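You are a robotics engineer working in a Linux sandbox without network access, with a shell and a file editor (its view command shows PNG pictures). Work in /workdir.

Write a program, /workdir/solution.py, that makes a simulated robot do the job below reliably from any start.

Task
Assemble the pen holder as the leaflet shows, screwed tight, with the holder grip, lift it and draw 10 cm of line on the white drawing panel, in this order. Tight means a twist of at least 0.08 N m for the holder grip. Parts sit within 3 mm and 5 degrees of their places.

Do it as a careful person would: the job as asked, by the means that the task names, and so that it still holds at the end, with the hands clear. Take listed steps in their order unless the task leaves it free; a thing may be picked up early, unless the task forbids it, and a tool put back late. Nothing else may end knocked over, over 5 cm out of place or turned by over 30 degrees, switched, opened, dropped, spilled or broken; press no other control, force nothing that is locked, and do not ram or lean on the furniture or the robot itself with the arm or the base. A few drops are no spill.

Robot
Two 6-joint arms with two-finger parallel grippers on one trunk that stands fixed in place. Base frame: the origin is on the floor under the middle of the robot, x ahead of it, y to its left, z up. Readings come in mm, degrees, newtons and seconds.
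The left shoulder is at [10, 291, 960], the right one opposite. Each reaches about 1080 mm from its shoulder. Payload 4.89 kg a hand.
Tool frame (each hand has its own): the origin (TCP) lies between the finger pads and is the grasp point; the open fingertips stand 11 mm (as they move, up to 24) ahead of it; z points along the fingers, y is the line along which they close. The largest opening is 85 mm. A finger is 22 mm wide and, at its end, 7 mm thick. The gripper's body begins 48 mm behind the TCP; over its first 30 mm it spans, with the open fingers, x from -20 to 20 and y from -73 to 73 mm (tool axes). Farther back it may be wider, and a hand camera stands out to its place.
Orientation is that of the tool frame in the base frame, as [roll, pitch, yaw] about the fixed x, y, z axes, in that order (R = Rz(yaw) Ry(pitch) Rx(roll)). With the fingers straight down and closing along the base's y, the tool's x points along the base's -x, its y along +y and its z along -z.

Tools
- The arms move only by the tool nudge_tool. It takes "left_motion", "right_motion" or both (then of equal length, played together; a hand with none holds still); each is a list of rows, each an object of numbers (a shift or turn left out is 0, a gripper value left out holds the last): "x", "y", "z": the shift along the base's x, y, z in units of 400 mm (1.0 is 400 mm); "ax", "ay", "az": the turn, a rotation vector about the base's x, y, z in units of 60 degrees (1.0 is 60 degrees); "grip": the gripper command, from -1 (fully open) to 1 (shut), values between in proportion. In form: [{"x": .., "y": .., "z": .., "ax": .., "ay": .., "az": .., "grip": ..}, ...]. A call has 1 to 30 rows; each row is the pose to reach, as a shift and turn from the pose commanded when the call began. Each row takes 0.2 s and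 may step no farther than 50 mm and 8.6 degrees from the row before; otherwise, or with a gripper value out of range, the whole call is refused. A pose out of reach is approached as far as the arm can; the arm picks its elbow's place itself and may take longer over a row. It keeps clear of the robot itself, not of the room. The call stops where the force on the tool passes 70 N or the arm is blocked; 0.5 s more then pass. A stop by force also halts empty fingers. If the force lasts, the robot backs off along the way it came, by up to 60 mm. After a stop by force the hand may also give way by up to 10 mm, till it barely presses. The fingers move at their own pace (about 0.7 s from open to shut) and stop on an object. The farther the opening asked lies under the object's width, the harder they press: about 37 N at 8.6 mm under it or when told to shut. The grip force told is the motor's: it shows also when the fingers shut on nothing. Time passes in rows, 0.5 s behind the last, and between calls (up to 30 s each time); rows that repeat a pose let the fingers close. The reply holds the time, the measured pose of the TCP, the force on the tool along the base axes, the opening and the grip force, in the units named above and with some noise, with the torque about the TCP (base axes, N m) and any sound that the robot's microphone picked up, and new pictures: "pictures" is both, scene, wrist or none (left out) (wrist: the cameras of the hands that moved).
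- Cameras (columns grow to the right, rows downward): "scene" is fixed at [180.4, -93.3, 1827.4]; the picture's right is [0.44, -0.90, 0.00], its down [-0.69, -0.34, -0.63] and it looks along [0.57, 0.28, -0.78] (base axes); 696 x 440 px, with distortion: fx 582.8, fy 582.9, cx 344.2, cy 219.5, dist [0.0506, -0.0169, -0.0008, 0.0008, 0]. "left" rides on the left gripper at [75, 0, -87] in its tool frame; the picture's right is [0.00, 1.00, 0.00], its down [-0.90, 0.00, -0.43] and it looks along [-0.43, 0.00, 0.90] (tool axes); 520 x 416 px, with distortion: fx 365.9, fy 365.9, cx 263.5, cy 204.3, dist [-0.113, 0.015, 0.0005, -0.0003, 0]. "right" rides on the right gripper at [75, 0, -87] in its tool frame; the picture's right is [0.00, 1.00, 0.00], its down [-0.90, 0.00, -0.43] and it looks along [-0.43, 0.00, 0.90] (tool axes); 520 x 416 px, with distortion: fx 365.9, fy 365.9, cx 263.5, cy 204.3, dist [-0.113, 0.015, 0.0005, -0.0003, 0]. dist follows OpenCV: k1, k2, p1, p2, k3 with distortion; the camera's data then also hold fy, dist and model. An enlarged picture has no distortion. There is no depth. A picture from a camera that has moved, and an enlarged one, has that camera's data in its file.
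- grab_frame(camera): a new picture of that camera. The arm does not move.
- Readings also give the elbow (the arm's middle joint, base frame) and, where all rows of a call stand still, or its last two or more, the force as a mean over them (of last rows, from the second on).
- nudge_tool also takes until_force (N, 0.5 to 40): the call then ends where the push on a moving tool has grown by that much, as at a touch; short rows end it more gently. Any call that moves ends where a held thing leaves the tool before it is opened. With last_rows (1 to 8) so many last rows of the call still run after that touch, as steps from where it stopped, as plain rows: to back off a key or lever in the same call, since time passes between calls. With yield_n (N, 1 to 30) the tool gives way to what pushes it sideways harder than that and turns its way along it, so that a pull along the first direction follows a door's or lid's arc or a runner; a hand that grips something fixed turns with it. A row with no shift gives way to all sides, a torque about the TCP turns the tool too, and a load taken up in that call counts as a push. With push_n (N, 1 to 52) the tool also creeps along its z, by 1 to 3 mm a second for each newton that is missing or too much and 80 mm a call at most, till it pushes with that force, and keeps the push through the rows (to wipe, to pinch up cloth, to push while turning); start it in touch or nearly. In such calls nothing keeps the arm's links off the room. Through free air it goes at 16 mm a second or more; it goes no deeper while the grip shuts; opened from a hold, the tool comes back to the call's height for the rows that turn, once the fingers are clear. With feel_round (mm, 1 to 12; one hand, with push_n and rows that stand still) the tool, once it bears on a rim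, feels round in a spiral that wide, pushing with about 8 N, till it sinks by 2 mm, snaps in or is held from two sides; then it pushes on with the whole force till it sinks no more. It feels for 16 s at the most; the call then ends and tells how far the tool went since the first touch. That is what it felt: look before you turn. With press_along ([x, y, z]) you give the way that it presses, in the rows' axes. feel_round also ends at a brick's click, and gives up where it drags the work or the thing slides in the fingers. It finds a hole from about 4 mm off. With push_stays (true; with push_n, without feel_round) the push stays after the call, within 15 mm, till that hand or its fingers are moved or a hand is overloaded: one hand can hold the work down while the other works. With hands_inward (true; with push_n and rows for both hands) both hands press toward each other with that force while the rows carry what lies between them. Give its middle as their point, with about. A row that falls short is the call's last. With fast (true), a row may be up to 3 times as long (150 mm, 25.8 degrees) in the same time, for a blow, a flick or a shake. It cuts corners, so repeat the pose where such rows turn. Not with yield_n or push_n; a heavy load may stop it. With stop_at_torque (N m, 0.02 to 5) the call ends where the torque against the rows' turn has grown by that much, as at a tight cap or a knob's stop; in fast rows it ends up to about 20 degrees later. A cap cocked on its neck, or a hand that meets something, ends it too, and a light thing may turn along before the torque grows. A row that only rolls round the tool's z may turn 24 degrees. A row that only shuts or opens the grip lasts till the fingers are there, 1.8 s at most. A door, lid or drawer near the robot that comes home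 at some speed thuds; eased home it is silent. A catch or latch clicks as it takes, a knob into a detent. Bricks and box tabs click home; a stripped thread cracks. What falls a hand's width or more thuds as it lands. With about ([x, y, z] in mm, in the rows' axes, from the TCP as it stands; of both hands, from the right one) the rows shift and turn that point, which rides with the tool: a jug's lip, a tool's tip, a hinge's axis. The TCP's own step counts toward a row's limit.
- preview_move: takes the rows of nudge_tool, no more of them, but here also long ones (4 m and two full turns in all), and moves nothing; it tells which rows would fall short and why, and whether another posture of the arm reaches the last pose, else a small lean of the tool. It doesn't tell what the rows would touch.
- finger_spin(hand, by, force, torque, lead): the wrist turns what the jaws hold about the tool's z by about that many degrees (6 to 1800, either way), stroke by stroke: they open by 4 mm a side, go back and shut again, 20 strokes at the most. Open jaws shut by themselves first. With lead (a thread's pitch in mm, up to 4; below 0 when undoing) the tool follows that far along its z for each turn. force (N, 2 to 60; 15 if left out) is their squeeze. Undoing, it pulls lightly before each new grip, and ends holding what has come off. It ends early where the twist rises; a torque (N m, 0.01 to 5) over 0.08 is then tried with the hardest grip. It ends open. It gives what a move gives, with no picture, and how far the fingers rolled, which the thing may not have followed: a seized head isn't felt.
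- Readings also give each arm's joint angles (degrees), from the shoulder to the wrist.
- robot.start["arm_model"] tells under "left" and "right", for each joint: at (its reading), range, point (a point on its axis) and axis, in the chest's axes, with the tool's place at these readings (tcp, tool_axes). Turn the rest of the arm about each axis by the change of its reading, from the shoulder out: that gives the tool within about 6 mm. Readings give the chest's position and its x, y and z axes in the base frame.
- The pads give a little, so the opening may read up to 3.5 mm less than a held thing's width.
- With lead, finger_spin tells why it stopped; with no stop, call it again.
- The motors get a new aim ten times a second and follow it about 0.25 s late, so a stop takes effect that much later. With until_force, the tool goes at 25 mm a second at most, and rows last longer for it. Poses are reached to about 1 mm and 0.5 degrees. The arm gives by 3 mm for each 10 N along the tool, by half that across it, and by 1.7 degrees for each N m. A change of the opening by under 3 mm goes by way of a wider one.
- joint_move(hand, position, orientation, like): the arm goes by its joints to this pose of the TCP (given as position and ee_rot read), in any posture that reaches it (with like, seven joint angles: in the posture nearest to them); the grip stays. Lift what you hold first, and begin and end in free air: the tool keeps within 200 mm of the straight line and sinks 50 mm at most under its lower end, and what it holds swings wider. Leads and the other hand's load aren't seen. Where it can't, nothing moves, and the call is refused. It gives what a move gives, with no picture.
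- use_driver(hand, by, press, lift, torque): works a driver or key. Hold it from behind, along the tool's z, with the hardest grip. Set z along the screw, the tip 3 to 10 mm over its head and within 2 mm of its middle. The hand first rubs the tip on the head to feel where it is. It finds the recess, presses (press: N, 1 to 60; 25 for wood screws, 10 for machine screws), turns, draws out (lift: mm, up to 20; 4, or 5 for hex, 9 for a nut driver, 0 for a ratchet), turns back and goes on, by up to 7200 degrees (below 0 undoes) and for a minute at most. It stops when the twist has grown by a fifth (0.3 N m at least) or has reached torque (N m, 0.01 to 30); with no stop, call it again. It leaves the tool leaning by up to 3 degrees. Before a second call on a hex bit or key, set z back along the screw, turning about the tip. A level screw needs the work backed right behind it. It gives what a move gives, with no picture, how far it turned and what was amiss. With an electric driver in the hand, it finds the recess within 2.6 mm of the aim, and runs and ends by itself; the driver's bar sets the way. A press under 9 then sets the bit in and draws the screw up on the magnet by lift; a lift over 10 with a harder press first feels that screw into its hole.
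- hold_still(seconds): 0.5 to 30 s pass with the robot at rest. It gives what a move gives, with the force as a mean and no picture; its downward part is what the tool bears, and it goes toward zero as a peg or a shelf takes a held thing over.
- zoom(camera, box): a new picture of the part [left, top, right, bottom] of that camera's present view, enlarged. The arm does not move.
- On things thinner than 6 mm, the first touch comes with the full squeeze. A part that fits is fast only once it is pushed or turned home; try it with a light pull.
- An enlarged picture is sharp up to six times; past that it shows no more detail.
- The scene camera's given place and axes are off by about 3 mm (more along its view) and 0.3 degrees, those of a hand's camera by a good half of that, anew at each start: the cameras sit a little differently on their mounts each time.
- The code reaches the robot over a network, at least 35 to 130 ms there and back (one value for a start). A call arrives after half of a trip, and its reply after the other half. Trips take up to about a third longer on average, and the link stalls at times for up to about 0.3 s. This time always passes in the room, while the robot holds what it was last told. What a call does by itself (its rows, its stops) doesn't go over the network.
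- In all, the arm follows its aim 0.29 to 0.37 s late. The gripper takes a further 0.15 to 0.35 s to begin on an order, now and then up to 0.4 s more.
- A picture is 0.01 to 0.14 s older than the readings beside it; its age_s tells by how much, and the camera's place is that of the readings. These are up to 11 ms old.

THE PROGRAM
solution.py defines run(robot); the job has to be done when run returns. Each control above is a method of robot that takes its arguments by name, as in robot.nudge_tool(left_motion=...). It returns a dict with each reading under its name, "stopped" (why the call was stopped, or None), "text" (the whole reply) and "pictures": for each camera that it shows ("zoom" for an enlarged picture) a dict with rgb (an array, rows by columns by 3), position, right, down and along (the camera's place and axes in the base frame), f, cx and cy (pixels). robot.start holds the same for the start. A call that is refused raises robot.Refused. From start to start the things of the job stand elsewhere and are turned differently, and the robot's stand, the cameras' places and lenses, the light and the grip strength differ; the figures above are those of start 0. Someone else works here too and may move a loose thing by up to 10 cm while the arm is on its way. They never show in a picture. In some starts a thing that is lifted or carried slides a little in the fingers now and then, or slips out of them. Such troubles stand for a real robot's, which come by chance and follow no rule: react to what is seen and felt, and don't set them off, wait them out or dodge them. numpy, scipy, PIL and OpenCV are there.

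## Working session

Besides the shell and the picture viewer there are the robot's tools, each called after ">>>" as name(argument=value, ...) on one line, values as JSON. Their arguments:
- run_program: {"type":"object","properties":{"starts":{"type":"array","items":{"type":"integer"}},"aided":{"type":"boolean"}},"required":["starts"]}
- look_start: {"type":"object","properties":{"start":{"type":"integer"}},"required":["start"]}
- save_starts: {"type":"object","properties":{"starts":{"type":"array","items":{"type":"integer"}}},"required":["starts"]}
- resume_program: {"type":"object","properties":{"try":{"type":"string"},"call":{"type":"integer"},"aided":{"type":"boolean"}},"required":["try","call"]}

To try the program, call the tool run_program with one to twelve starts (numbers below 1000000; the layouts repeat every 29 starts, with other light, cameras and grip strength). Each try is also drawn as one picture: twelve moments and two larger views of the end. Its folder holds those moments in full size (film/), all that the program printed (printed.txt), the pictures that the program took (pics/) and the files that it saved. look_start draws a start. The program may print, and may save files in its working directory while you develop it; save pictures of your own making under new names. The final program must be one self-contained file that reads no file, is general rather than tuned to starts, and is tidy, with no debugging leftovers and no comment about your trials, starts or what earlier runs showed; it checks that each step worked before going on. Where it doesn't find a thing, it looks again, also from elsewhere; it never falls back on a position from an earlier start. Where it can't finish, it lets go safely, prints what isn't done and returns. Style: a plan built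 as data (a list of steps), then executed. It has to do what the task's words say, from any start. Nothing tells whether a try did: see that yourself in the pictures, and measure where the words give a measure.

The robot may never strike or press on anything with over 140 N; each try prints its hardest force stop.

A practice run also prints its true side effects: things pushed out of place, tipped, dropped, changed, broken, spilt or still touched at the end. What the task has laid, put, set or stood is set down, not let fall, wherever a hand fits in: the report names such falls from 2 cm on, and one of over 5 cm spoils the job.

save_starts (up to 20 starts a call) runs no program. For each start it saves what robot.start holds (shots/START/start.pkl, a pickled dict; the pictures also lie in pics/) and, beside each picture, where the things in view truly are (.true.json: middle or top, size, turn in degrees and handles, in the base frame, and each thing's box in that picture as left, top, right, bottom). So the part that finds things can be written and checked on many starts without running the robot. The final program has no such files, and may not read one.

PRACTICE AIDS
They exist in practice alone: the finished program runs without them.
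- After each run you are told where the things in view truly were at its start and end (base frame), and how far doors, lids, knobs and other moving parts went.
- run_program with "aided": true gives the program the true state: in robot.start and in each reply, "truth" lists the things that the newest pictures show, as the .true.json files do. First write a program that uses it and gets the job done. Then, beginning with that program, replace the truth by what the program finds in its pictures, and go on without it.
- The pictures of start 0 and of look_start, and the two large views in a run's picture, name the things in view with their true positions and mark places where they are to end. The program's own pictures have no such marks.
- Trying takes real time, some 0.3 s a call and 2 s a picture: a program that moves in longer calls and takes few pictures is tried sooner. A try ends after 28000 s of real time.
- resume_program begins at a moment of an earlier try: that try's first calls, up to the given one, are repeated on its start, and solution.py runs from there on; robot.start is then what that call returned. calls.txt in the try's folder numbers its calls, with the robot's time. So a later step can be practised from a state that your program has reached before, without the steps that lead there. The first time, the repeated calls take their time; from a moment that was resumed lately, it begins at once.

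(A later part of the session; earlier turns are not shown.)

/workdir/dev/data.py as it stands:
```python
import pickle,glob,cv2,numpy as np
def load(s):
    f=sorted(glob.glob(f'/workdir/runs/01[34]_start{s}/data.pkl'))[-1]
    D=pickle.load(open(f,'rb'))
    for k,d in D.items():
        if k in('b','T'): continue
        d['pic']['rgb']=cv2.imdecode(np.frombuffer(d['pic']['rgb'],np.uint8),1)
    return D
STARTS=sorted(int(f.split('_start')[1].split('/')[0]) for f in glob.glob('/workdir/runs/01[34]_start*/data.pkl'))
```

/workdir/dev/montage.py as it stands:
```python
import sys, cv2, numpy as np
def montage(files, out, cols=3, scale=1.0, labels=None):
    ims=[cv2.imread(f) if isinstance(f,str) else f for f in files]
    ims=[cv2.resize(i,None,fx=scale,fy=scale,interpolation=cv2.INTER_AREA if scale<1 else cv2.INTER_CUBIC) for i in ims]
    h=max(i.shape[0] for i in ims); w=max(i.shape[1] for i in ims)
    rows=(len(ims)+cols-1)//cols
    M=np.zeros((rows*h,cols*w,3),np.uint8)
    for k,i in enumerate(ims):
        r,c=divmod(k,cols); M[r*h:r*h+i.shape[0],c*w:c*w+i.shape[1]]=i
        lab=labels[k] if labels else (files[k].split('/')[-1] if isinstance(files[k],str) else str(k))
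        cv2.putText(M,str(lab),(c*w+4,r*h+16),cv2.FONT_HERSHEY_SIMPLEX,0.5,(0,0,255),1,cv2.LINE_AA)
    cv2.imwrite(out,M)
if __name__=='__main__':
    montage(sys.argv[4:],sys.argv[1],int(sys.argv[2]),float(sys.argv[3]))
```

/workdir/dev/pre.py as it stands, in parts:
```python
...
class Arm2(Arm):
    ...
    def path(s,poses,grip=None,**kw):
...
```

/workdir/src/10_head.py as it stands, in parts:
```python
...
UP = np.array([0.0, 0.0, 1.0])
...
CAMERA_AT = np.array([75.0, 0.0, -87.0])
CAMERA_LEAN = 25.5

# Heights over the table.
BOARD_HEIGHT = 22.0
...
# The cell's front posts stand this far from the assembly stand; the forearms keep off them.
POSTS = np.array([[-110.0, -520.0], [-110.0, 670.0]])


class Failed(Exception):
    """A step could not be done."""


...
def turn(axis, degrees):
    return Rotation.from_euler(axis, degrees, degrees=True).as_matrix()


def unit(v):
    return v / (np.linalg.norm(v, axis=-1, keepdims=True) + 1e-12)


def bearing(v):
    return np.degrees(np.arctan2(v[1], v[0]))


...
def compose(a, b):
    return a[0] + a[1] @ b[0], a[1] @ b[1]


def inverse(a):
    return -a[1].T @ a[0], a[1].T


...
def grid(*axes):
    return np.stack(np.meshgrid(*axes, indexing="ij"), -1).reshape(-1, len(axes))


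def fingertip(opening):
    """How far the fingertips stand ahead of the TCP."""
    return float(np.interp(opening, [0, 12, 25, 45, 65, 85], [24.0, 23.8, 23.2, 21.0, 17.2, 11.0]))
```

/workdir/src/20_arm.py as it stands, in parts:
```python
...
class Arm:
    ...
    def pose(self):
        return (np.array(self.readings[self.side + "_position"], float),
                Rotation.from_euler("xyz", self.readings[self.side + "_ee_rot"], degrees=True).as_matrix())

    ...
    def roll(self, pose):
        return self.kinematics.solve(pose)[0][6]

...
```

View /tmp/m3.png

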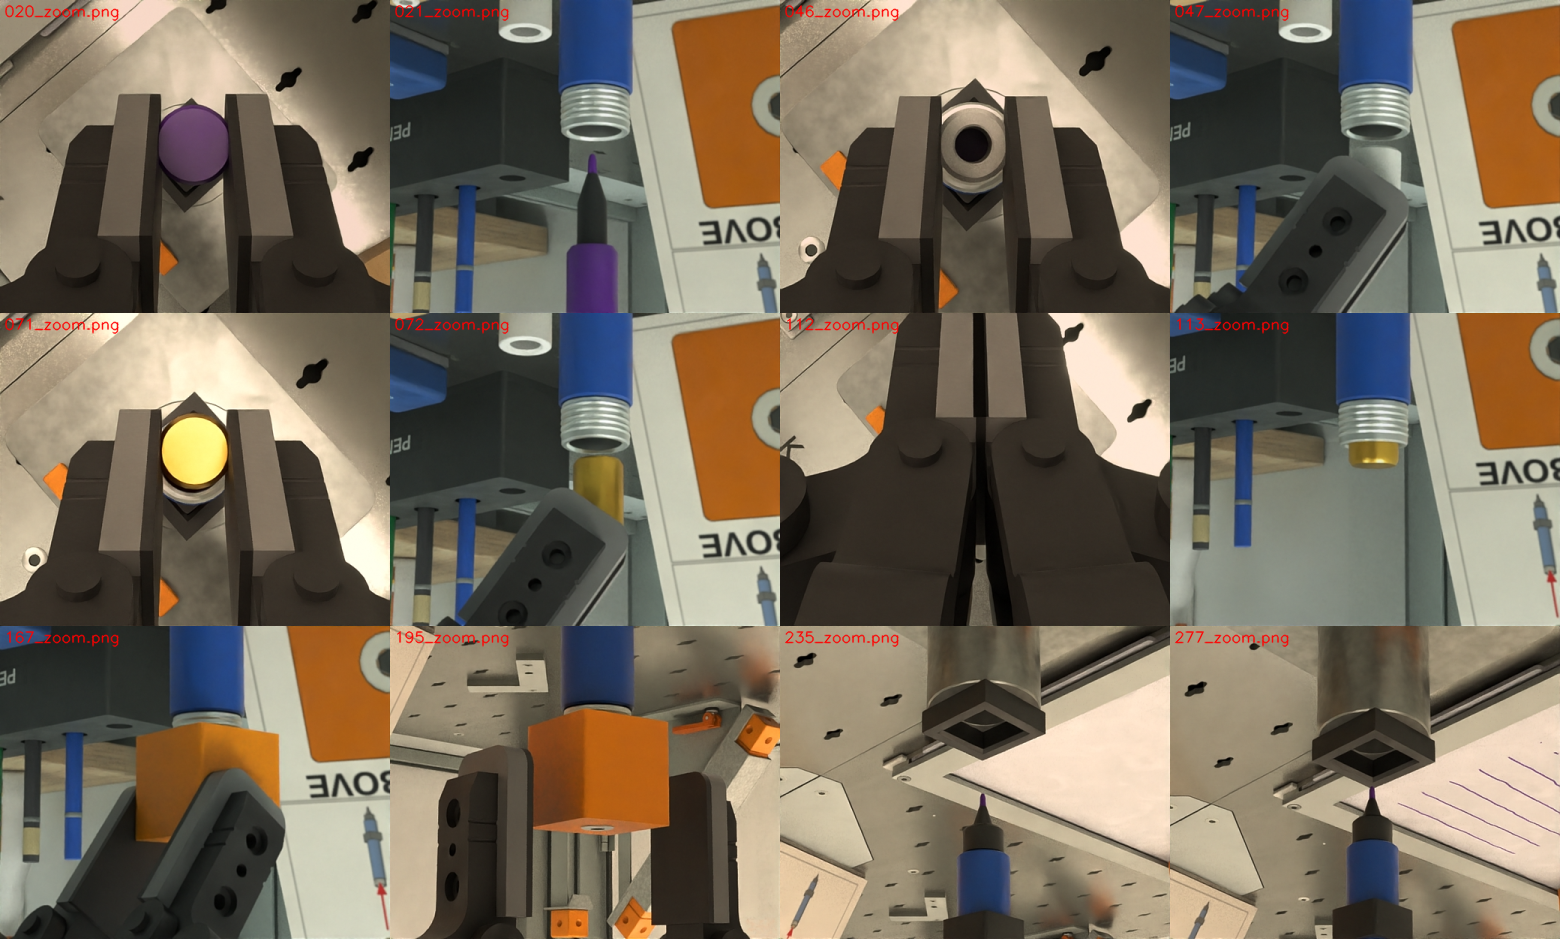

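```bash
cd /workdir && cat > src/15_shapes.py <<'E'

# ---------------------------------------------------------------- shapes

def outside(*excesses):
    """Signed distance from a shape, given by how much a point passes each of its limits."""
    excess = np.stack(excesses)
    return np.linalg.norm(np.maximum(excess, 0), axis=0) + np.minimum(excess.max(0), 0)


@dataclass(frozen=True)
class Round:
    """A cylinder or tube along z."""
    radius: float
    low: float
    high: float
    colour: str = None
    bore: float = 0.0
    bevel: float = 0.0
    at: tuple = (0.0, 0.0)

    def distance(self, points):
        r, z = np.hypot(points[..., 0] - self.at[0], points[..., 1] - self.at[1]), points[..., 2]
        radial = np.maximum(r - self.radius, self.bore - r) if self.bore else r - self.radius
        return outside(radial, np.maximum(self.low - z, z - self.high))

    def on(self, radius, angle, z):
        return np.stack(np.broadcast_arrays(self.at[0] + radius * np.cos(angle), self.at[1] + radius * np.sin(angle), z), -1)

    def edges(self, eye):
        """Polylines of its rims and of its two flanks as an eye sees them."""
        rims = {(self.radius, self.low + self.bevel), (self.radius, self.high - self.bevel)}
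        rims |= {(r, z) for r in (self.radius - self.bevel, self.bore) for z in (self.low, self.high) if r}
        toward = eye[:2] - self.at
        flank = np.arccos(min(self.radius / (np.linalg.norm(toward) + 1e-9), 1))
        return ([self.on(r, np.linspace(0, 2 * np.pi, 25), z) for r, z in sorted(rims)]
                + [self.on(self.radius, np.radians(bearing(toward)) + sign * flank, np.linspace(self.low, self.high, 11))
                   for sign in (1, -1)])

    def skin(self):
        """Points on its surface, with outward normals as long as the area that each stands for."""
        angle, share = grid(np.arange(12) * np.pi / 6, [0.2, 0.5, 0.8]).T
        side = self.on(self.radius, angle, self.low + share * (self.high - self.low))
        radial = np.stack([np.cos(angle), np.sin(angle), 0 * angle], -1) * 2 * np.pi * self.radius * (self.high - self.low)
        ends = [self.on(self.bore + share * (self.radius - self.bore), angle, z) for z in (self.low, self.high)]
        axial = np.tile(UP * np.pi * (self.radius ** 2 - self.bore ** 2), (len(angle), 1))
        return np.vstack([side, *ends]), np.vstack([radial, -axial, axial]) / len(angle)


@dataclass(frozen=True)
class Block:
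    """A box."""
    half: tuple
    low: float
    high: float
    colour: str = None
    at: tuple = (0.0, 0.0)

    @property
    def centre(self):
        return np.array([*self.at, (self.low + self.high) / 2])

    @property
    def reach(self):
        return np.array([*self.half, (self.high - self.low) / 2])

    def distance(self, points):
        return outside(*np.moveaxis(np.abs(points - self.centre) - self.reach, -1, 0))

    def edges(self, eye):
        return [self.centre + self.reach * np.roll(grid(np.linspace(-1, 1, 11), [a], [b]), axis, 1)
                for axis in range(3) for a in (-1, 1) for b in (-1, 1)]

    def skin(self):
        spots = np.linspace(-0.75, 0.75, 4)
        faces = [(axis, sign) for axis in range(3) for sign in (-1, 1)]
        points = [self.centre + self.reach * np.roll(grid([sign], spots, spots), axis, 1) for axis, sign in faces]
        normals = [np.tile(np.eye(3)[axis] * sign * self.reach.prod() / self.reach[axis] / 4, (16, 1)) for axis, sign in faces]
        return np.vstack(points), np.vstack(normals)


@dataclass(frozen=True)
class Body:
    """Round and boxy pieces that stand together at a pose."""
    pieces: tuple
    pose: tuple

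    def distance(self, points):
        local = (points - self.pose[0]) @ self.pose[1]
        return np.min([piece.distance(local) for piece in self.pieces], 0)


def gripper(opening):
    """The gripper with its camera, in the tool frame."""
    tip, gap = fingertip(opening), opening / 2
    finger = [(11.0, 0.0, 7.5, -38.0, 0.0), (7.5, 7.5, 15.0, -38.0, -5.0), (13.0, 2.0, 28.0, -70.0, -40.0)]
    return (*(Block((wide, (outer - inner) / 2), tip + low, tip + high, at=(0.0, sign * (gap + (inner + outer) / 2)))
              for wide, inner, outer, low, high in finger for sign in (1, -1)),
            Block((20.0, 68.0), -78.0, -48.0), Block((38.0, 60.0), -150.0, -78.0))


CAMERA = Block((30.0, 25.0), -120.0, -90.0, at=(70.0, 0.0))
BARREL = (Round(8.3, -10, 0, bore=6.6, bevel=0.6), Round(9.0, -82, -10, "blue", bore=6.6))
STAND = (Block((45, 55), -156, -140), Round(19, -140, -82))
BOARD = (Block((65, 65), -BOARD_HEIGHT, 0, "wood"),
         Round(11.3, 0, 42, "white", bore=7.0, at=(32, 32)), Round(2.4, 0, 8, "white", at=(32, -32)),
         Block((10, 10), 0, 4, at=(-32, 32)), Round(7.0, 0, 6, "white", at=(-32, -32)))
REFILL = (Round(1.0, 0, 5), Round(2.2, 5, 15), Round(3.5, 15, 22),
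          Round(6, 22, 84, "purple"), Round(6, 84, 90, "white"), Round(6, 90, 100, "purple", bevel=0.5))
SPACER = (Round(6, 0, 16, "white", bore=3.0, bevel=0.6),)
WEIGHT = (Round(6, 0, 24, "brass", bevel=0.8),)
GRIP = (Block((12.5, 12.5), 0, 25, "orange"), Round(4.0, 24.9, 25.2, "white", bore=1.8))

E
cat > src/30_vision.py <<'E'

# ---------------------------------------------------------------- vision

def band(values, low, high, soft):
    return np.clip((values - low) / soft + 0.5, 0, 1) * np.clip((high - values) / soft + 0.5, 0, 1)


class View:
    """One enlarged picture, with the place of its camera and maps of its edges and colours."""

    def __init__(self, picture, camera, hand, balance):
        self.camera, self.hand = camera, hand
        self.focal, self.middle = picture["f"], np.array([picture["cx"], picture["cy"]])
        self.rgb = picture["rgb"].astype(np.float32)
        self.hsv = cv2.cvtColor(cv2.GaussianBlur(self.rgb, (0, 0), 0.7) * np.float32(balance), cv2.COLOR_RGB2HSV)
        self.maps = {"edge": self.thin_edges()}

    def thin_edges(self):
        """One pixel wide edges, each as its doubled normal direction, with weak ones counting less."""
        smooth = cv2.GaussianBlur(np.sqrt(self.rgb + 8) * 24, (0, 0), 1.0)
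        dx, dy = (cv2.Sobel(smooth, -1, *order, scale=1 / 8) for order in ((1, 0), (0, 1)))
        doubled = np.dstack([(dx * dx - dy * dy).mean(2), 2 * (dx * dy).mean(2)])
        power = np.linalg.norm(doubled, axis=2)
        normal = np.arctan2(doubled[..., 1], doubled[..., 0]) / 2
        slope = [(8 * np.sqrt(power) * f(normal)).astype(np.int16) for f in (np.cos, np.sin)]
        ridge = cv2.Canny(*slope, 6, 12, L2gradient=True) > 0
        return doubled * (ridge / (power + 6.0))[..., None]

    def map(self, name, blur=0.0):
        """The map of the edges or of a colour, blurred by so many pixels."""
        if name not in self.maps:
            hue, saturation = COLOURS[name]
            self.maps[name] = band(self.hsv[..., 0], *hue) * band(self.hsv[..., 1], *saturation) * band(self.hsv[..., 2], 30, 999, 20)
        blur = 2 ** (round(2 * np.log2(max(blur, 0.9))) / 2)
        if (name, blur) not in self.maps:
            gain = blur * np.sqrt(2 * np.pi) if name == "edge" else 1
            self.maps[name, blur] = (cv2.GaussianBlur(self.maps[name], (0, 0), blur) * gain).astype(np.float32)
        return self.maps[name, blur]

    def pixels(self, points):
        local = (points - self.camera[0]) @ self.camera[1]
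        return local[..., :2] / np.maximum(local[..., 2:], 1) * self.focal + self.middle

    def scale(self, point):
        """Pixels to a millimetre at a point."""
        return self.focal / max((point - self.camera[0]) @ self.camera[1][:, 2], 1)

    def sample(self, name, points, blur=0.0):
        """A map's values at a two-dimensional array of points."""
        return cv2.remap(self.map(name, blur), self.pixels(points).astype(np.float32), None, cv2.INTER_LINEAR)

    def shows(self, points, bodies=()):
        """Which points lie in the picture, with neither the hand nor one of the bodies before them."""
        pixels = self.pixels(points)
        shown = ((pixels > 2) & (pixels < np.array(self.rgb.shape[1::-1]) - 3)).all(-1)
        sight = self.camera[0] - points[shown, None]
        near = points[shown, None] + unit(sight) * np.r_[0.8, 1.6, 2.5:40:2.5, 40:100:5.0][:, None]
        far = self.camera[0] - unit(sight) * np.arange(50, 130, 5.0)[:, None] * np.minimum(np.linalg.norm(sight, axis=-1, keepdims=True) / 130, 1)
        clear = self.hand.distance(far).min(1, initial=1) > 0
        for body in bodies:
            clear &= body.distance(near).min(1, initial=1) > -0.25
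        shown[shown] = clear
        return shown


class Outline:
    """What some views should show of a body; it rates poses near the body's own."""

    def __init__(self, body, views, hiders=()):
        self.body, self.edges, self.patches = body, [], []
        p, R = body.pose
        for view in views:
            eye = (view.camera[0] - p) @ R
            lines = [line for piece in body.pieces for line in piece.edges(eye)]
            points, steps = np.vstack([(l[1:] + l[:-1]) / 2 for l in lines]), np.vstack([np.diff(l, axis=0) for l in lines])
            shown = view.shows(p + points @ R.T, [body, *hiders])
            points, steps = points[shown], steps[shown]
            run = view.pixels(p + (points + steps / 2) @ R.T) - view.pixels(p + (points - steps / 2) @ R.T)
            doubled = 2 * np.arctan2(run[:, 0], -run[:, 1])
            if len(points):
                self.edges.append((view, points, np.stack([np.cos(doubled), np.sin(doubled)], -1),
                                   np.linalg.norm(run, axis=1) / view.scale(p)))
            for piece in body.pieces:
                if piece.colour:
                    points, normals = piece.skin()
                    areas = (normals * unit(eye - points)).sum(1)
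                    points, areas = points[areas > 0], areas[areas > 0]
                    shown = view.shows(p + points @ R.T, [body, *hiders])
                    if shown.any():
                        self.patches.append((view, points[shown], piece.colour, areas[shown]))
        self.length = sum(lengths.sum() for *_, lengths in self.edges)
        self.area = sum(areas.sum() for *_, areas in self.patches)

    def rate(self, positions, rotations, blur):
        """For each pose, the share of its edges that are found and the share of its surface that has the right colour."""
        edge, colour = np.zeros((2, len(positions)))
        for view, points, normals, lengths in self.edges:
            found = view.sample("edge", positions[:, None] + points @ rotations.swapaxes(-1, -2), blur * view.scale(self.body.pose[0]))
            edge += np.clip((found * normals).sum(-1), -0.3, 1.0) @ lengths
        for view, points, name, areas in self.patches:
            colour += view.sample(name, positions[:, None] + points @ rotations.swapaxes(-1, -2), blur * view.scale(self.body.pose[0]) / 2) @ areas
        return edge / (self.length + 5), colour / (self.area + 10)


@dataclass
class Match:
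    """A body as fitted to pictures, with the shares of its edges and of its colour that were found."""
    body: Body
    edge: float
    colour: float

    @property
    def merit(self):
        return self.edge + COLOUR_WEIGHT * self.colour


def fit(body, views, spread, pivot=None, hiders=(), blurs=(2.0, 1.0, 0.5, 0.25)):
    """Move a body till it matches the views, by about so many mm along and degrees about the pivot's axes."""
    pivot = pivot or (body.pose[0], np.eye(3))
    offset, attitude = compose(inverse(pivot), body.pose)
    spread, random = np.array(spread, float), np.random.default_rng(0)
    mean, covariance = np.zeros(6), np.eye(6)

    def poses(draws):
        turns = Rotation.from_rotvec(draws[:, 3:] * spread[3:], degrees=True).as_matrix()
        return pivot[0] + (draws[:, :3] * spread[:3] + turns @ offset) @ pivot[1].T, pivot[1] @ turns @ attitude

    for blur in blurs:
        outline = Outline(body, views, hiders)
        for _ in range(4):
            draws = random.multivariate_normal(mean, covariance, 240)
            edge, colour = outline.rate(*poses(draws), blur)
            best = draws[np.argsort(edge + COLOUR_WEIGHT * colour - 0.004 * (draws ** 2).sum(1))[-24:]]
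            covariance = 0.8 * (best - mean).T @ (best - mean) / len(best) + 0.2 * covariance
            mean = best.mean(0)
        positions, rotations = poses(mean[None])
        body = replace(body, pose=(positions[0], rotations[0]))
    edge, colour = Outline(body, views, hiders).rate(positions, rotations, 0.5)
    return Match(body, edge[0], colour[0])

E
python3 - <<'E'
import re
p='/workdir/src/10_head.py'; s=open(p).read()
s=s.replace('''class Failed(Exception):''','''# Hue and saturation of the materials, each as (lowest, highest, softness).
COLOURS = {
    "blue": ((208, 238, 10), (0.45, 2, 0.2)),
    "purple": ((255, 300, 10), (0.3, 2, 0.2)),
    "orange": ((18, 42, 6), (0.62, 2, 0.12)),
    "brass": ((34, 62, 6), (0.56, 2, 0.12)),
    "wood": ((25, 58, 6), (0.25, 0.58, 0.1)),
    "white": ((-99, 999, 1), (-1, 0.2, 0.1)),
}
COLOUR_WEIGHT = 0.5


class Failed(Exception):''').replace('''POSTS = np.array([[-110.0, -520.0], [-110.0, 670.0]])

''','''POSTS = np.array([[-110.0, -520.0], [-110.0, 670.0]])
''')
s=s.replace('''CAMERA_LEAN = 25.5
''','''CAMERA_AXES = np.array([[0.0, -0.9026, -0.4305], [1.0, 0.0, 0.0], [0.0, -0.4305, 0.9026]])
''')
open(p,'w').write(s)
E
cat > dev/lib.py <<'E'
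import glob,sys
sys.path.insert(0,'/workdir/dev')
exec(''.join(open(f).read() for f in sorted(glob.glob('/workdir/src/*.py'))))
from data import load,STARTS
from montage import montage
def mkview(d,mount=None,balance=(1,1,1)):
    mount=mount or (CAMERA_AT,CAMERA_AXES)
    return View(d['pic'],compose(d['pose'],mount),Body(gripper(d['w']),d['pose']),balance)
def overlay(view,bodies,hiders=(),crop=None,size=None,img=None):
    im=np.ascontiguousarray((view.rgb if img is None else img)[...,::-1].astype(np.uint8)); k=1; o=np.zeros(2)
    if crop is not None:
        c,r=crop; o=view.pixels(c)-r*view.scale(c); k=size/(2*r*view.scale(c))
        im=cv2.warpAffine(im,np.array([[k,0,-k*o[0]],[0,k,-k*o[1]]]),(size,size),flags=cv2.INTER_CUBIC)
    for b in bodies:
        for v,pts,n,l in Outline(b,[view],hiders).edges:
            for q in (view.pixels(b.pose[0]+pts@b.pose[1].T)-o)*k:
                cv2.circle(im,tuple(int(round(x*16)) for x in q),16,(0,255,0),-1,cv2.LINE_AA,4)
    return im
E
python3 - <<'E'
import sys; sys.path.insert(0,'/workdir/dev')
from lib import *
ims=[]
for s in (3,16):
    D=load(s); d=D['survey_right']; v=mkview(d)
    e=np.linalg.norm(v.maps['edge'],axis=2)
    im=overlay(v,[Body(gripper(85.2)[:4],d['pose'])]) if 0 else None
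    v.hand=Body((Block((1,1),-500,-499),),d['pose'])
    a=overlay(v,[Body(gripper(85.2)[:4],d['pose'])])
    ims+= [cv2.resize(a[230:400,30:200],None,fx=3,fy=3,interpolation=cv2.INTER_CUBIC),cv2.resize(cv2.cvtColor((e[230:400,30:200]*255).astype(np.uint8),cv2.COLOR_GRAY2BGR),None,fx=3,fy=3,interpolation=0)]
    v=mkview(D['hover_spacer' if s==16 else 'board_z1']); ims.append(cv2.cvtColor((np.linalg.norm(v.maps['edge'],axis=2)*255).astype(np.uint8),cv2.COLOR_GRAY2BGR))
montage(ims,'/tmp/m1.png',3,0.9)
E
```

```text
(no output)
```

View /tmp/m1.png

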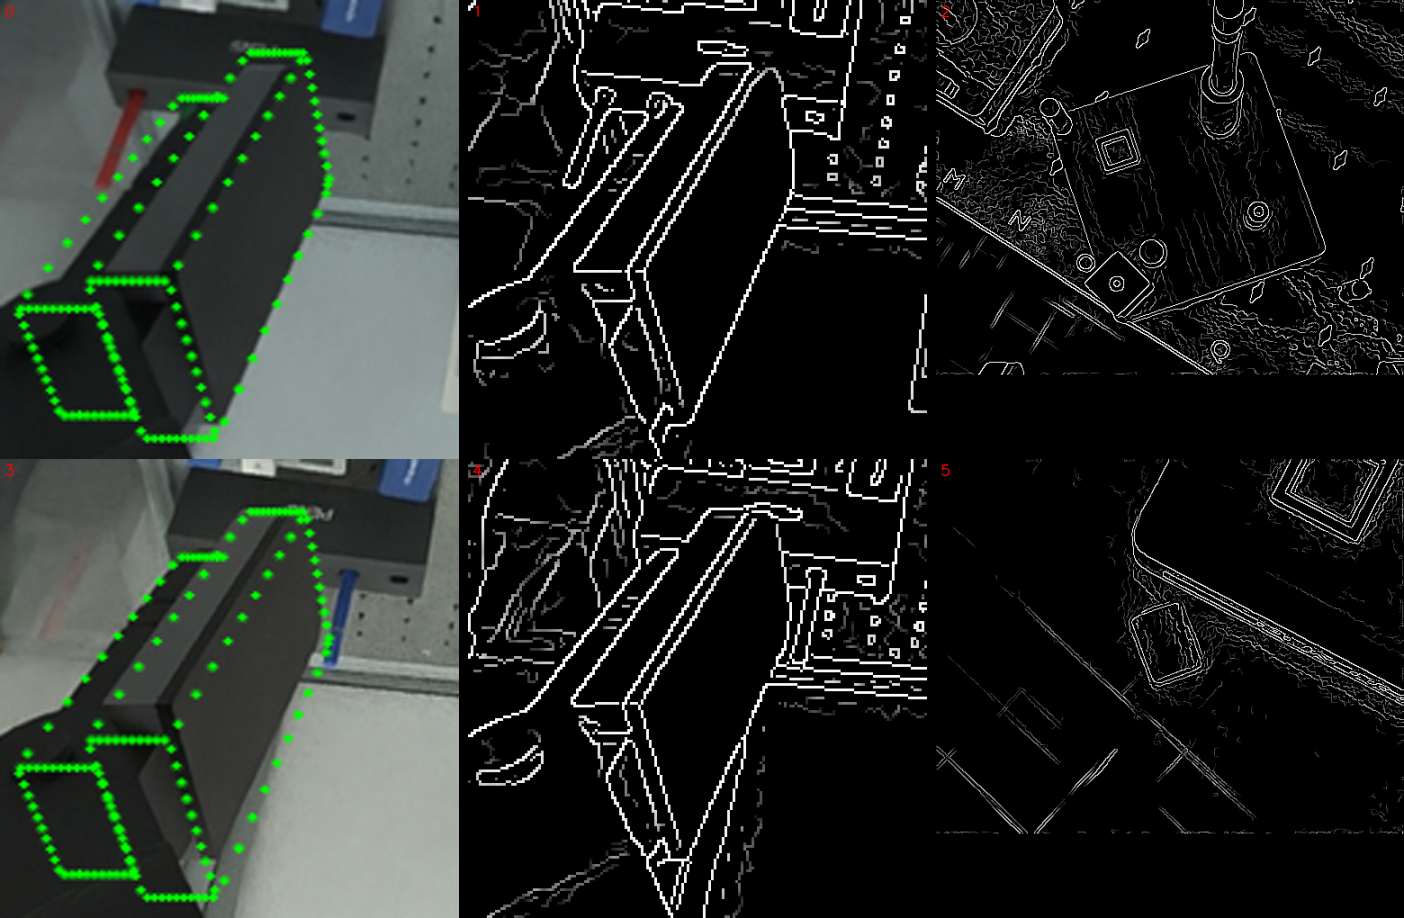

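```bash
cd /workdir && cat > dev/t_finger.py <<'E'
from lib import *
import time
DS={s:load(s) for s in STARTS}
NOHAND=Body((Block((1,1),-500,-499),),(np.zeros(3),np.eye(3)))
V=[]
for s in STARTS:
    for side in ('left','right'):
        d=DS[s]['survey_'+side]; v=View(d['pic'],(CAMERA_AT,CAMERA_AXES),NOHAND,(1,1,1)); V.append((s,side,v,d['w']))
def fingers(q):
    gap,pad,plate,rear,tip,wide=q
    return tuple(Block((wide,(b-a)/2),rear,tip,at=(0,sg*(a+b)/2)) for a,b in ((gap,pad),(pad,plate)) for sg in (1,-1))
q=np.array([42.6,43.9,50.1,-26.,10.5,11.])
I=(np.zeros(3),np.eye(3))
for it in range(3):
    t=time.time()
    M=[fit(Body(fingers(q),I),[v],[2,2,2,.15,.15,.15],pivot=(CAMERA_AT,np.eye(3))) for s,side,v,w in V]
    P=np.array([m.body.pose[0] for m in M]); print(time.time()-t,'mean',P.mean(0).round(2),'sd',P.std(0).round(2),'edge',np.round([np.mean([m.edge for m in M]),min(m.edge for m in M)],3))
    def total(q): return np.mean([Outline(Body(fingers(q),m.body.pose),[v]).rate(m.body.pose[0][None],m.body.pose[1][None],0.25)[0][0] for m,(s,side,v,w) in list(zip(M,V))[::2]])
    for i in range(6):
        ds=np.array([-.8,-.4,-.2,0,.2,.4,.8]); sc=[total(q+np.eye(6)[i]*d) for d in ds]; q[i]+=ds[np.argmax(sc)]
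    print(q)
print(np.round(P,1).tolist())
ims=[cv2.resize(overlay(V[k][2],[M[k].body])[230:400,30:200],None,fx=2,fy=2,interpolation=cv2.INTER_CUBIC) for k in np.argsort([m.edge for m in M])[:4]]
montage(ims,'/tmp/m1.png',4,1)
E
cd dev && python3 t_finger.py
```

```text
3.5123517513275146 mean [-0.04 -0.19  0.55] sd [1.34 1.01 1.86] edge [0.547 0.492]
[ 42.6  44.1  49.3 -26.   11.3  10.8]
3.4175174236297607 mean [ 0.09 -0.28  0.26] sd [1.25 0.97 2.12] edge [0.663 0.62 ]
[ 42.6  44.3  49.1 -26.   11.3  10.8]
3.197726249694824 mean [ 0.08 -0.27  0.33] sd [1.25 0.98 2.12] edge [0.674 0.628]
[ 42.6  44.3  49.1 -26.   11.1  10.8]
[[1.4, 0.4, -0.1], [-0.2, -2.3, -0.5], [0.9, -1.8, 2.9], [0.6, -0.4, -0.9], [-0.9, 0.7, -0.9], [-1.1, 1.5, 4.4], [-1.2, -1.7, 0.6], [-0.3, -0.4, 0.9], [-0.0, 0.7, 0.7], [-1.2, -0.2, 2.2], [3.9, 0.3, -4.4], [0.4, -0.9, 2.3], [-0.1, -0.5, -2.4], [-0.7, 0.1, 1.6], [-1.4, 1.4, -1.9], [-0.3, 1.1, 2.7], [0.6, 1.0, -2.0], [-2.8, -2.5, 1.3], [0.6, -0.2, 2.1], [-0.4, -1.2, 3.2], [-0.2, -0.3, -0.2], [0.8, -1.1, -1.9], [-1.4, -0.3, 2.2], [0.9, -0.2, -2.4], [-0.1, -0.5, 1.7], [0.9, -1.3, 2.6], [-0.3, -0.5, -1.2], [-0.5, -0.8, 2.6], [2.2, 0.6, -2.8], [0.0, 0.1, -0.9], [-1.3, -0.5, 1.8], [2.5, -1.1, -3.0], [0.8, 0.3, 1.6], [0.8, 1.0, -0.5]]
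```

View /tmp/m1.png

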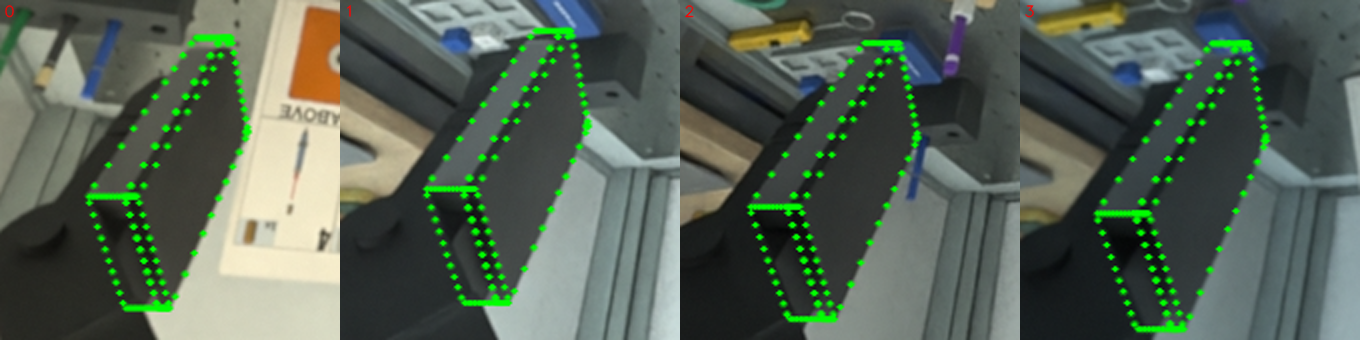

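```bash
cd /workdir && cat >> src/15_shapes.py <<'E'
E
python3 - <<'E'
p='/workdir/src/15_shapes.py'; s=open(p).read()
s=s.replace('''CAMERA = Block(''','''OPEN_PADS = tuple(Block((10.8, (outer - inner) / 2), -26.0, 11.1, at=(0.0, sign * (inner + outer) / 2))
                  for inner, outer in ((42.6, 44.3), (44.3, 49.1)) for sign in (1, -1))
CAMERA = Block(''')
open(p,'w').write(s)
E
cat >> dev/lib.py <<'E'
I3=np.eye(3)
NOHAND=Body((Block((1,1),-500,-499),),(np.zeros(3),I3))
_mc={}
def mounts(s,D):
    import os,pickle
    f=f'/tmp/mount{s}.pkl'
    if not os.path.exists(f):
        out={}
        for side in ('left','right'):
            v=View(D['survey_'+side]['pic'],(CAMERA_AT,CAMERA_AXES),NOHAND,(1,1,1))
            m=fit(Body(OPEN_PADS,(np.zeros(3),I3)),[v],[2,2,3,.1,.1,.1],pivot=(CAMERA_AT,I3))
            px=v.rgb.reshape(-1,3); px=px[(px.max(1)<245)&(px.min(1)>40)]
            g=np.exp(-np.median(np.log(px/px[:,1:2]),0))
            out[side]=(compose(inverse(m.body.pose),(CAMERA_AT,CAMERA_AXES)),g)
        pickle.dump(out,open(f,'wb'))
    return pickle.load(open(f,'rb'))
def views(s):
    D=load(s); M=mounts(s,D)
    return D,{k:mkview(d,*M[d['side']]) for k,d in D.items() if k not in('b','T')}
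NAMES={'refill':('felt refill',REFILL,100),'spacer':('spacer',SPACER,16),'weight':('brass weight',WEIGHT,24),'grip':('holder grip',GRIP,25)}
E
cat > dev/t_parts.py <<'E'
from lib import *
import lib
lib.COLOUR_WEIGHT=0
E={n:[] for n in NAMES}; C={}
ims=[]
for s in STARTS:
    D,V=views(s); T=D['T']
    for n,(name,pieces,L) in NAMES.items():
        t=T[name]
        if t['tilt']>3: continue
        p=np.array(t['centre'],float); p[2]=905 if n=='refill' else 902
        b=Body(pieces if n!='refill' else (Round(6,40,84,'purple'),)+pieces[4:],(p,turn('z',t['yaw'])))
        m=fit(b,[V['board_z0'],V['board_z1']],[1.5,1.5,.05,.05,.05,2])
        h=fit(b,[V['hover_'+n]],[1.5,1.5,.05,.05,.05,2])
        E[n].append([*(m.body.pose[0]-p)[:2],*(h.body.pose[0]-p)[:2],m.edge,h.edge,m.colour,h.colour])
        for v,pts,name,ar in Outline(m.body,[V['board_z0'],V['board_z1']]).patches:
            px=v.pixels(m.body.pose[0]+pts@m.body.pose[1].T).round().astype(int)
            k=ar>np.median(ar)*0.7
            C.setdefault((n,name),{}).setdefault(s,[]).append(v.hsv[px[k,1],px[k,0]])
        if s in (3,5): ims.append(overlay(V['hover_'+n],[h.body],crop=(p+[0,0,L],18),size=250)); 
    t=T['pen holder parts board']; p=np.array([*T['felt refill']['centre'][:2],902.]); R=turn('z',t['yaw']+90); p=p-R@[32,32,0]
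    m=fit(Body(BOARD,(p,R)),[V['board_z0'],V['board_z1']],[1.5,1.5,1,.05,.05,1])
    E.setdefault('board',[]).append([*(m.body.pose[0]-p),m.edge,m.colour])
    for v,pts,name,ar in Outline(m.body,[V['board_z0'],V['board_z1']]).patches:
        px=v.pixels(m.body.pose[0]+pts@m.body.pose[1].T).round().astype(int); k=ar>np.median(ar)*0.7
        if name=='wood': C.setdefault(('board',name),{}).setdefault(s,[]).append(v.hsv[px[k,1],px[k,0]])
    if s==3: cv2.imwrite('/tmp/m2.png',cv2.resize(overlay(V['board_z1'],[m.body]),None,fx=1.8,fy=1.8,interpolation=cv2.INTER_CUBIC))
np.set_printoptions(precision=2,suppress=True,linewidth=200)
for n,e in E.items(): e=np.array(e); print(n,'mean',e.mean(0),'sd',e.std(0),'min',e.min(0)[-4:])
for k,c in C.items():
    a=np.array([np.percentile(np.vstack(v),[20,50,80],axis=0) for v in c.values()])
    print(k,'H',a[:,0,0].min().round(),np.median(a[:,1,0]).round(),a[:,2,0].max().round(),'S',a[:,0,1].min().round(2),a[:,1,1].min().round(2),np.median(a[:,1,1]).round(2),a[:,1,1].max().round(2),a[:,2,1].max().round(2),'V',a[:,1,2].min().round(),a[:,1,2].max().round())
montage(ims,'/tmp/m1.png',4,1)
E
cd dev && time python3 t_parts.py; python3 montage.py /tmp/m3.png 2 0.8 /tmp/m1.png /tmp/m2.png
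```

```text
refill mean [ 0.01  0.11 -0.16 -0.1   0.71  0.96  0.82  0.75] sd [0.48 0.38 0.38 0.37 0.02 0.01 0.02 0.02] min [0.68 0.96 0.79 0.72]
spacer mean [-0.15  0.36 -0.23 -0.06  0.66  0.93  0.72  0.86] sd [0.44 0.39 0.42 0.29 0.04 0.02 0.04 0.01] min [0.56 0.86 0.65 0.84]
weight mean [ 0.07 -0.13 -0.04 -0.24  0.69  0.94  0.47  0.21] sd [0.44 0.4  0.36 0.37 0.05 0.01 0.14 0.3 ] min [0.57 0.91 0.3  0.01]
grip mean [-0.03  0.27 -0.11  0.    0.78  0.94  0.79  0.85] sd [0.42 0.46 0.41 0.49 0.05 0.02 0.08 0.11] min [0.67 0.89 0.54 0.53]
board mean [ 0.09  0.18 -0.58  0.69  0.92] sd [0.57 0.5  0.18 0.05 0.03] min [-0.55 -0.93  0.59  0.85]
('refill', 'purple') H 268.0 270.0 275.0 S 0.43 0.51 0.55 0.59 0.6 V 101.0 241.0
('refill', 'white') H 8.0 307.0 351.0 S 0.04 0.06 0.08 0.09 0.11 V 102.0 236.0
('spacer', 'white') H 6.0 29.0 354.0 S 0.03 0.04 0.06 0.12 0.2 V 140.0 286.0
('weight', 'brass') H 26.0 39.0 73.0 S 0.18 0.56 0.62 0.7 0.72 V 117.0 282.0
('grip', 'orange') H 25.0 27.0 36.0 S 0.58 0.66 0.74 0.76 0.79 V 166.0 267.0
('grip', 'white') H 4.0 255.0 354.0 S 0.03 0.05 0.07 0.12 0.21 V 221.0 289.0
('board', 'wood') H 29.0 31.0 34.0 S 0.22 0.34 0.36 0.38 0.4 V 131.0 279.0
real	0m21.678s
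user	0m21.756s
sys	0m0.361s
```

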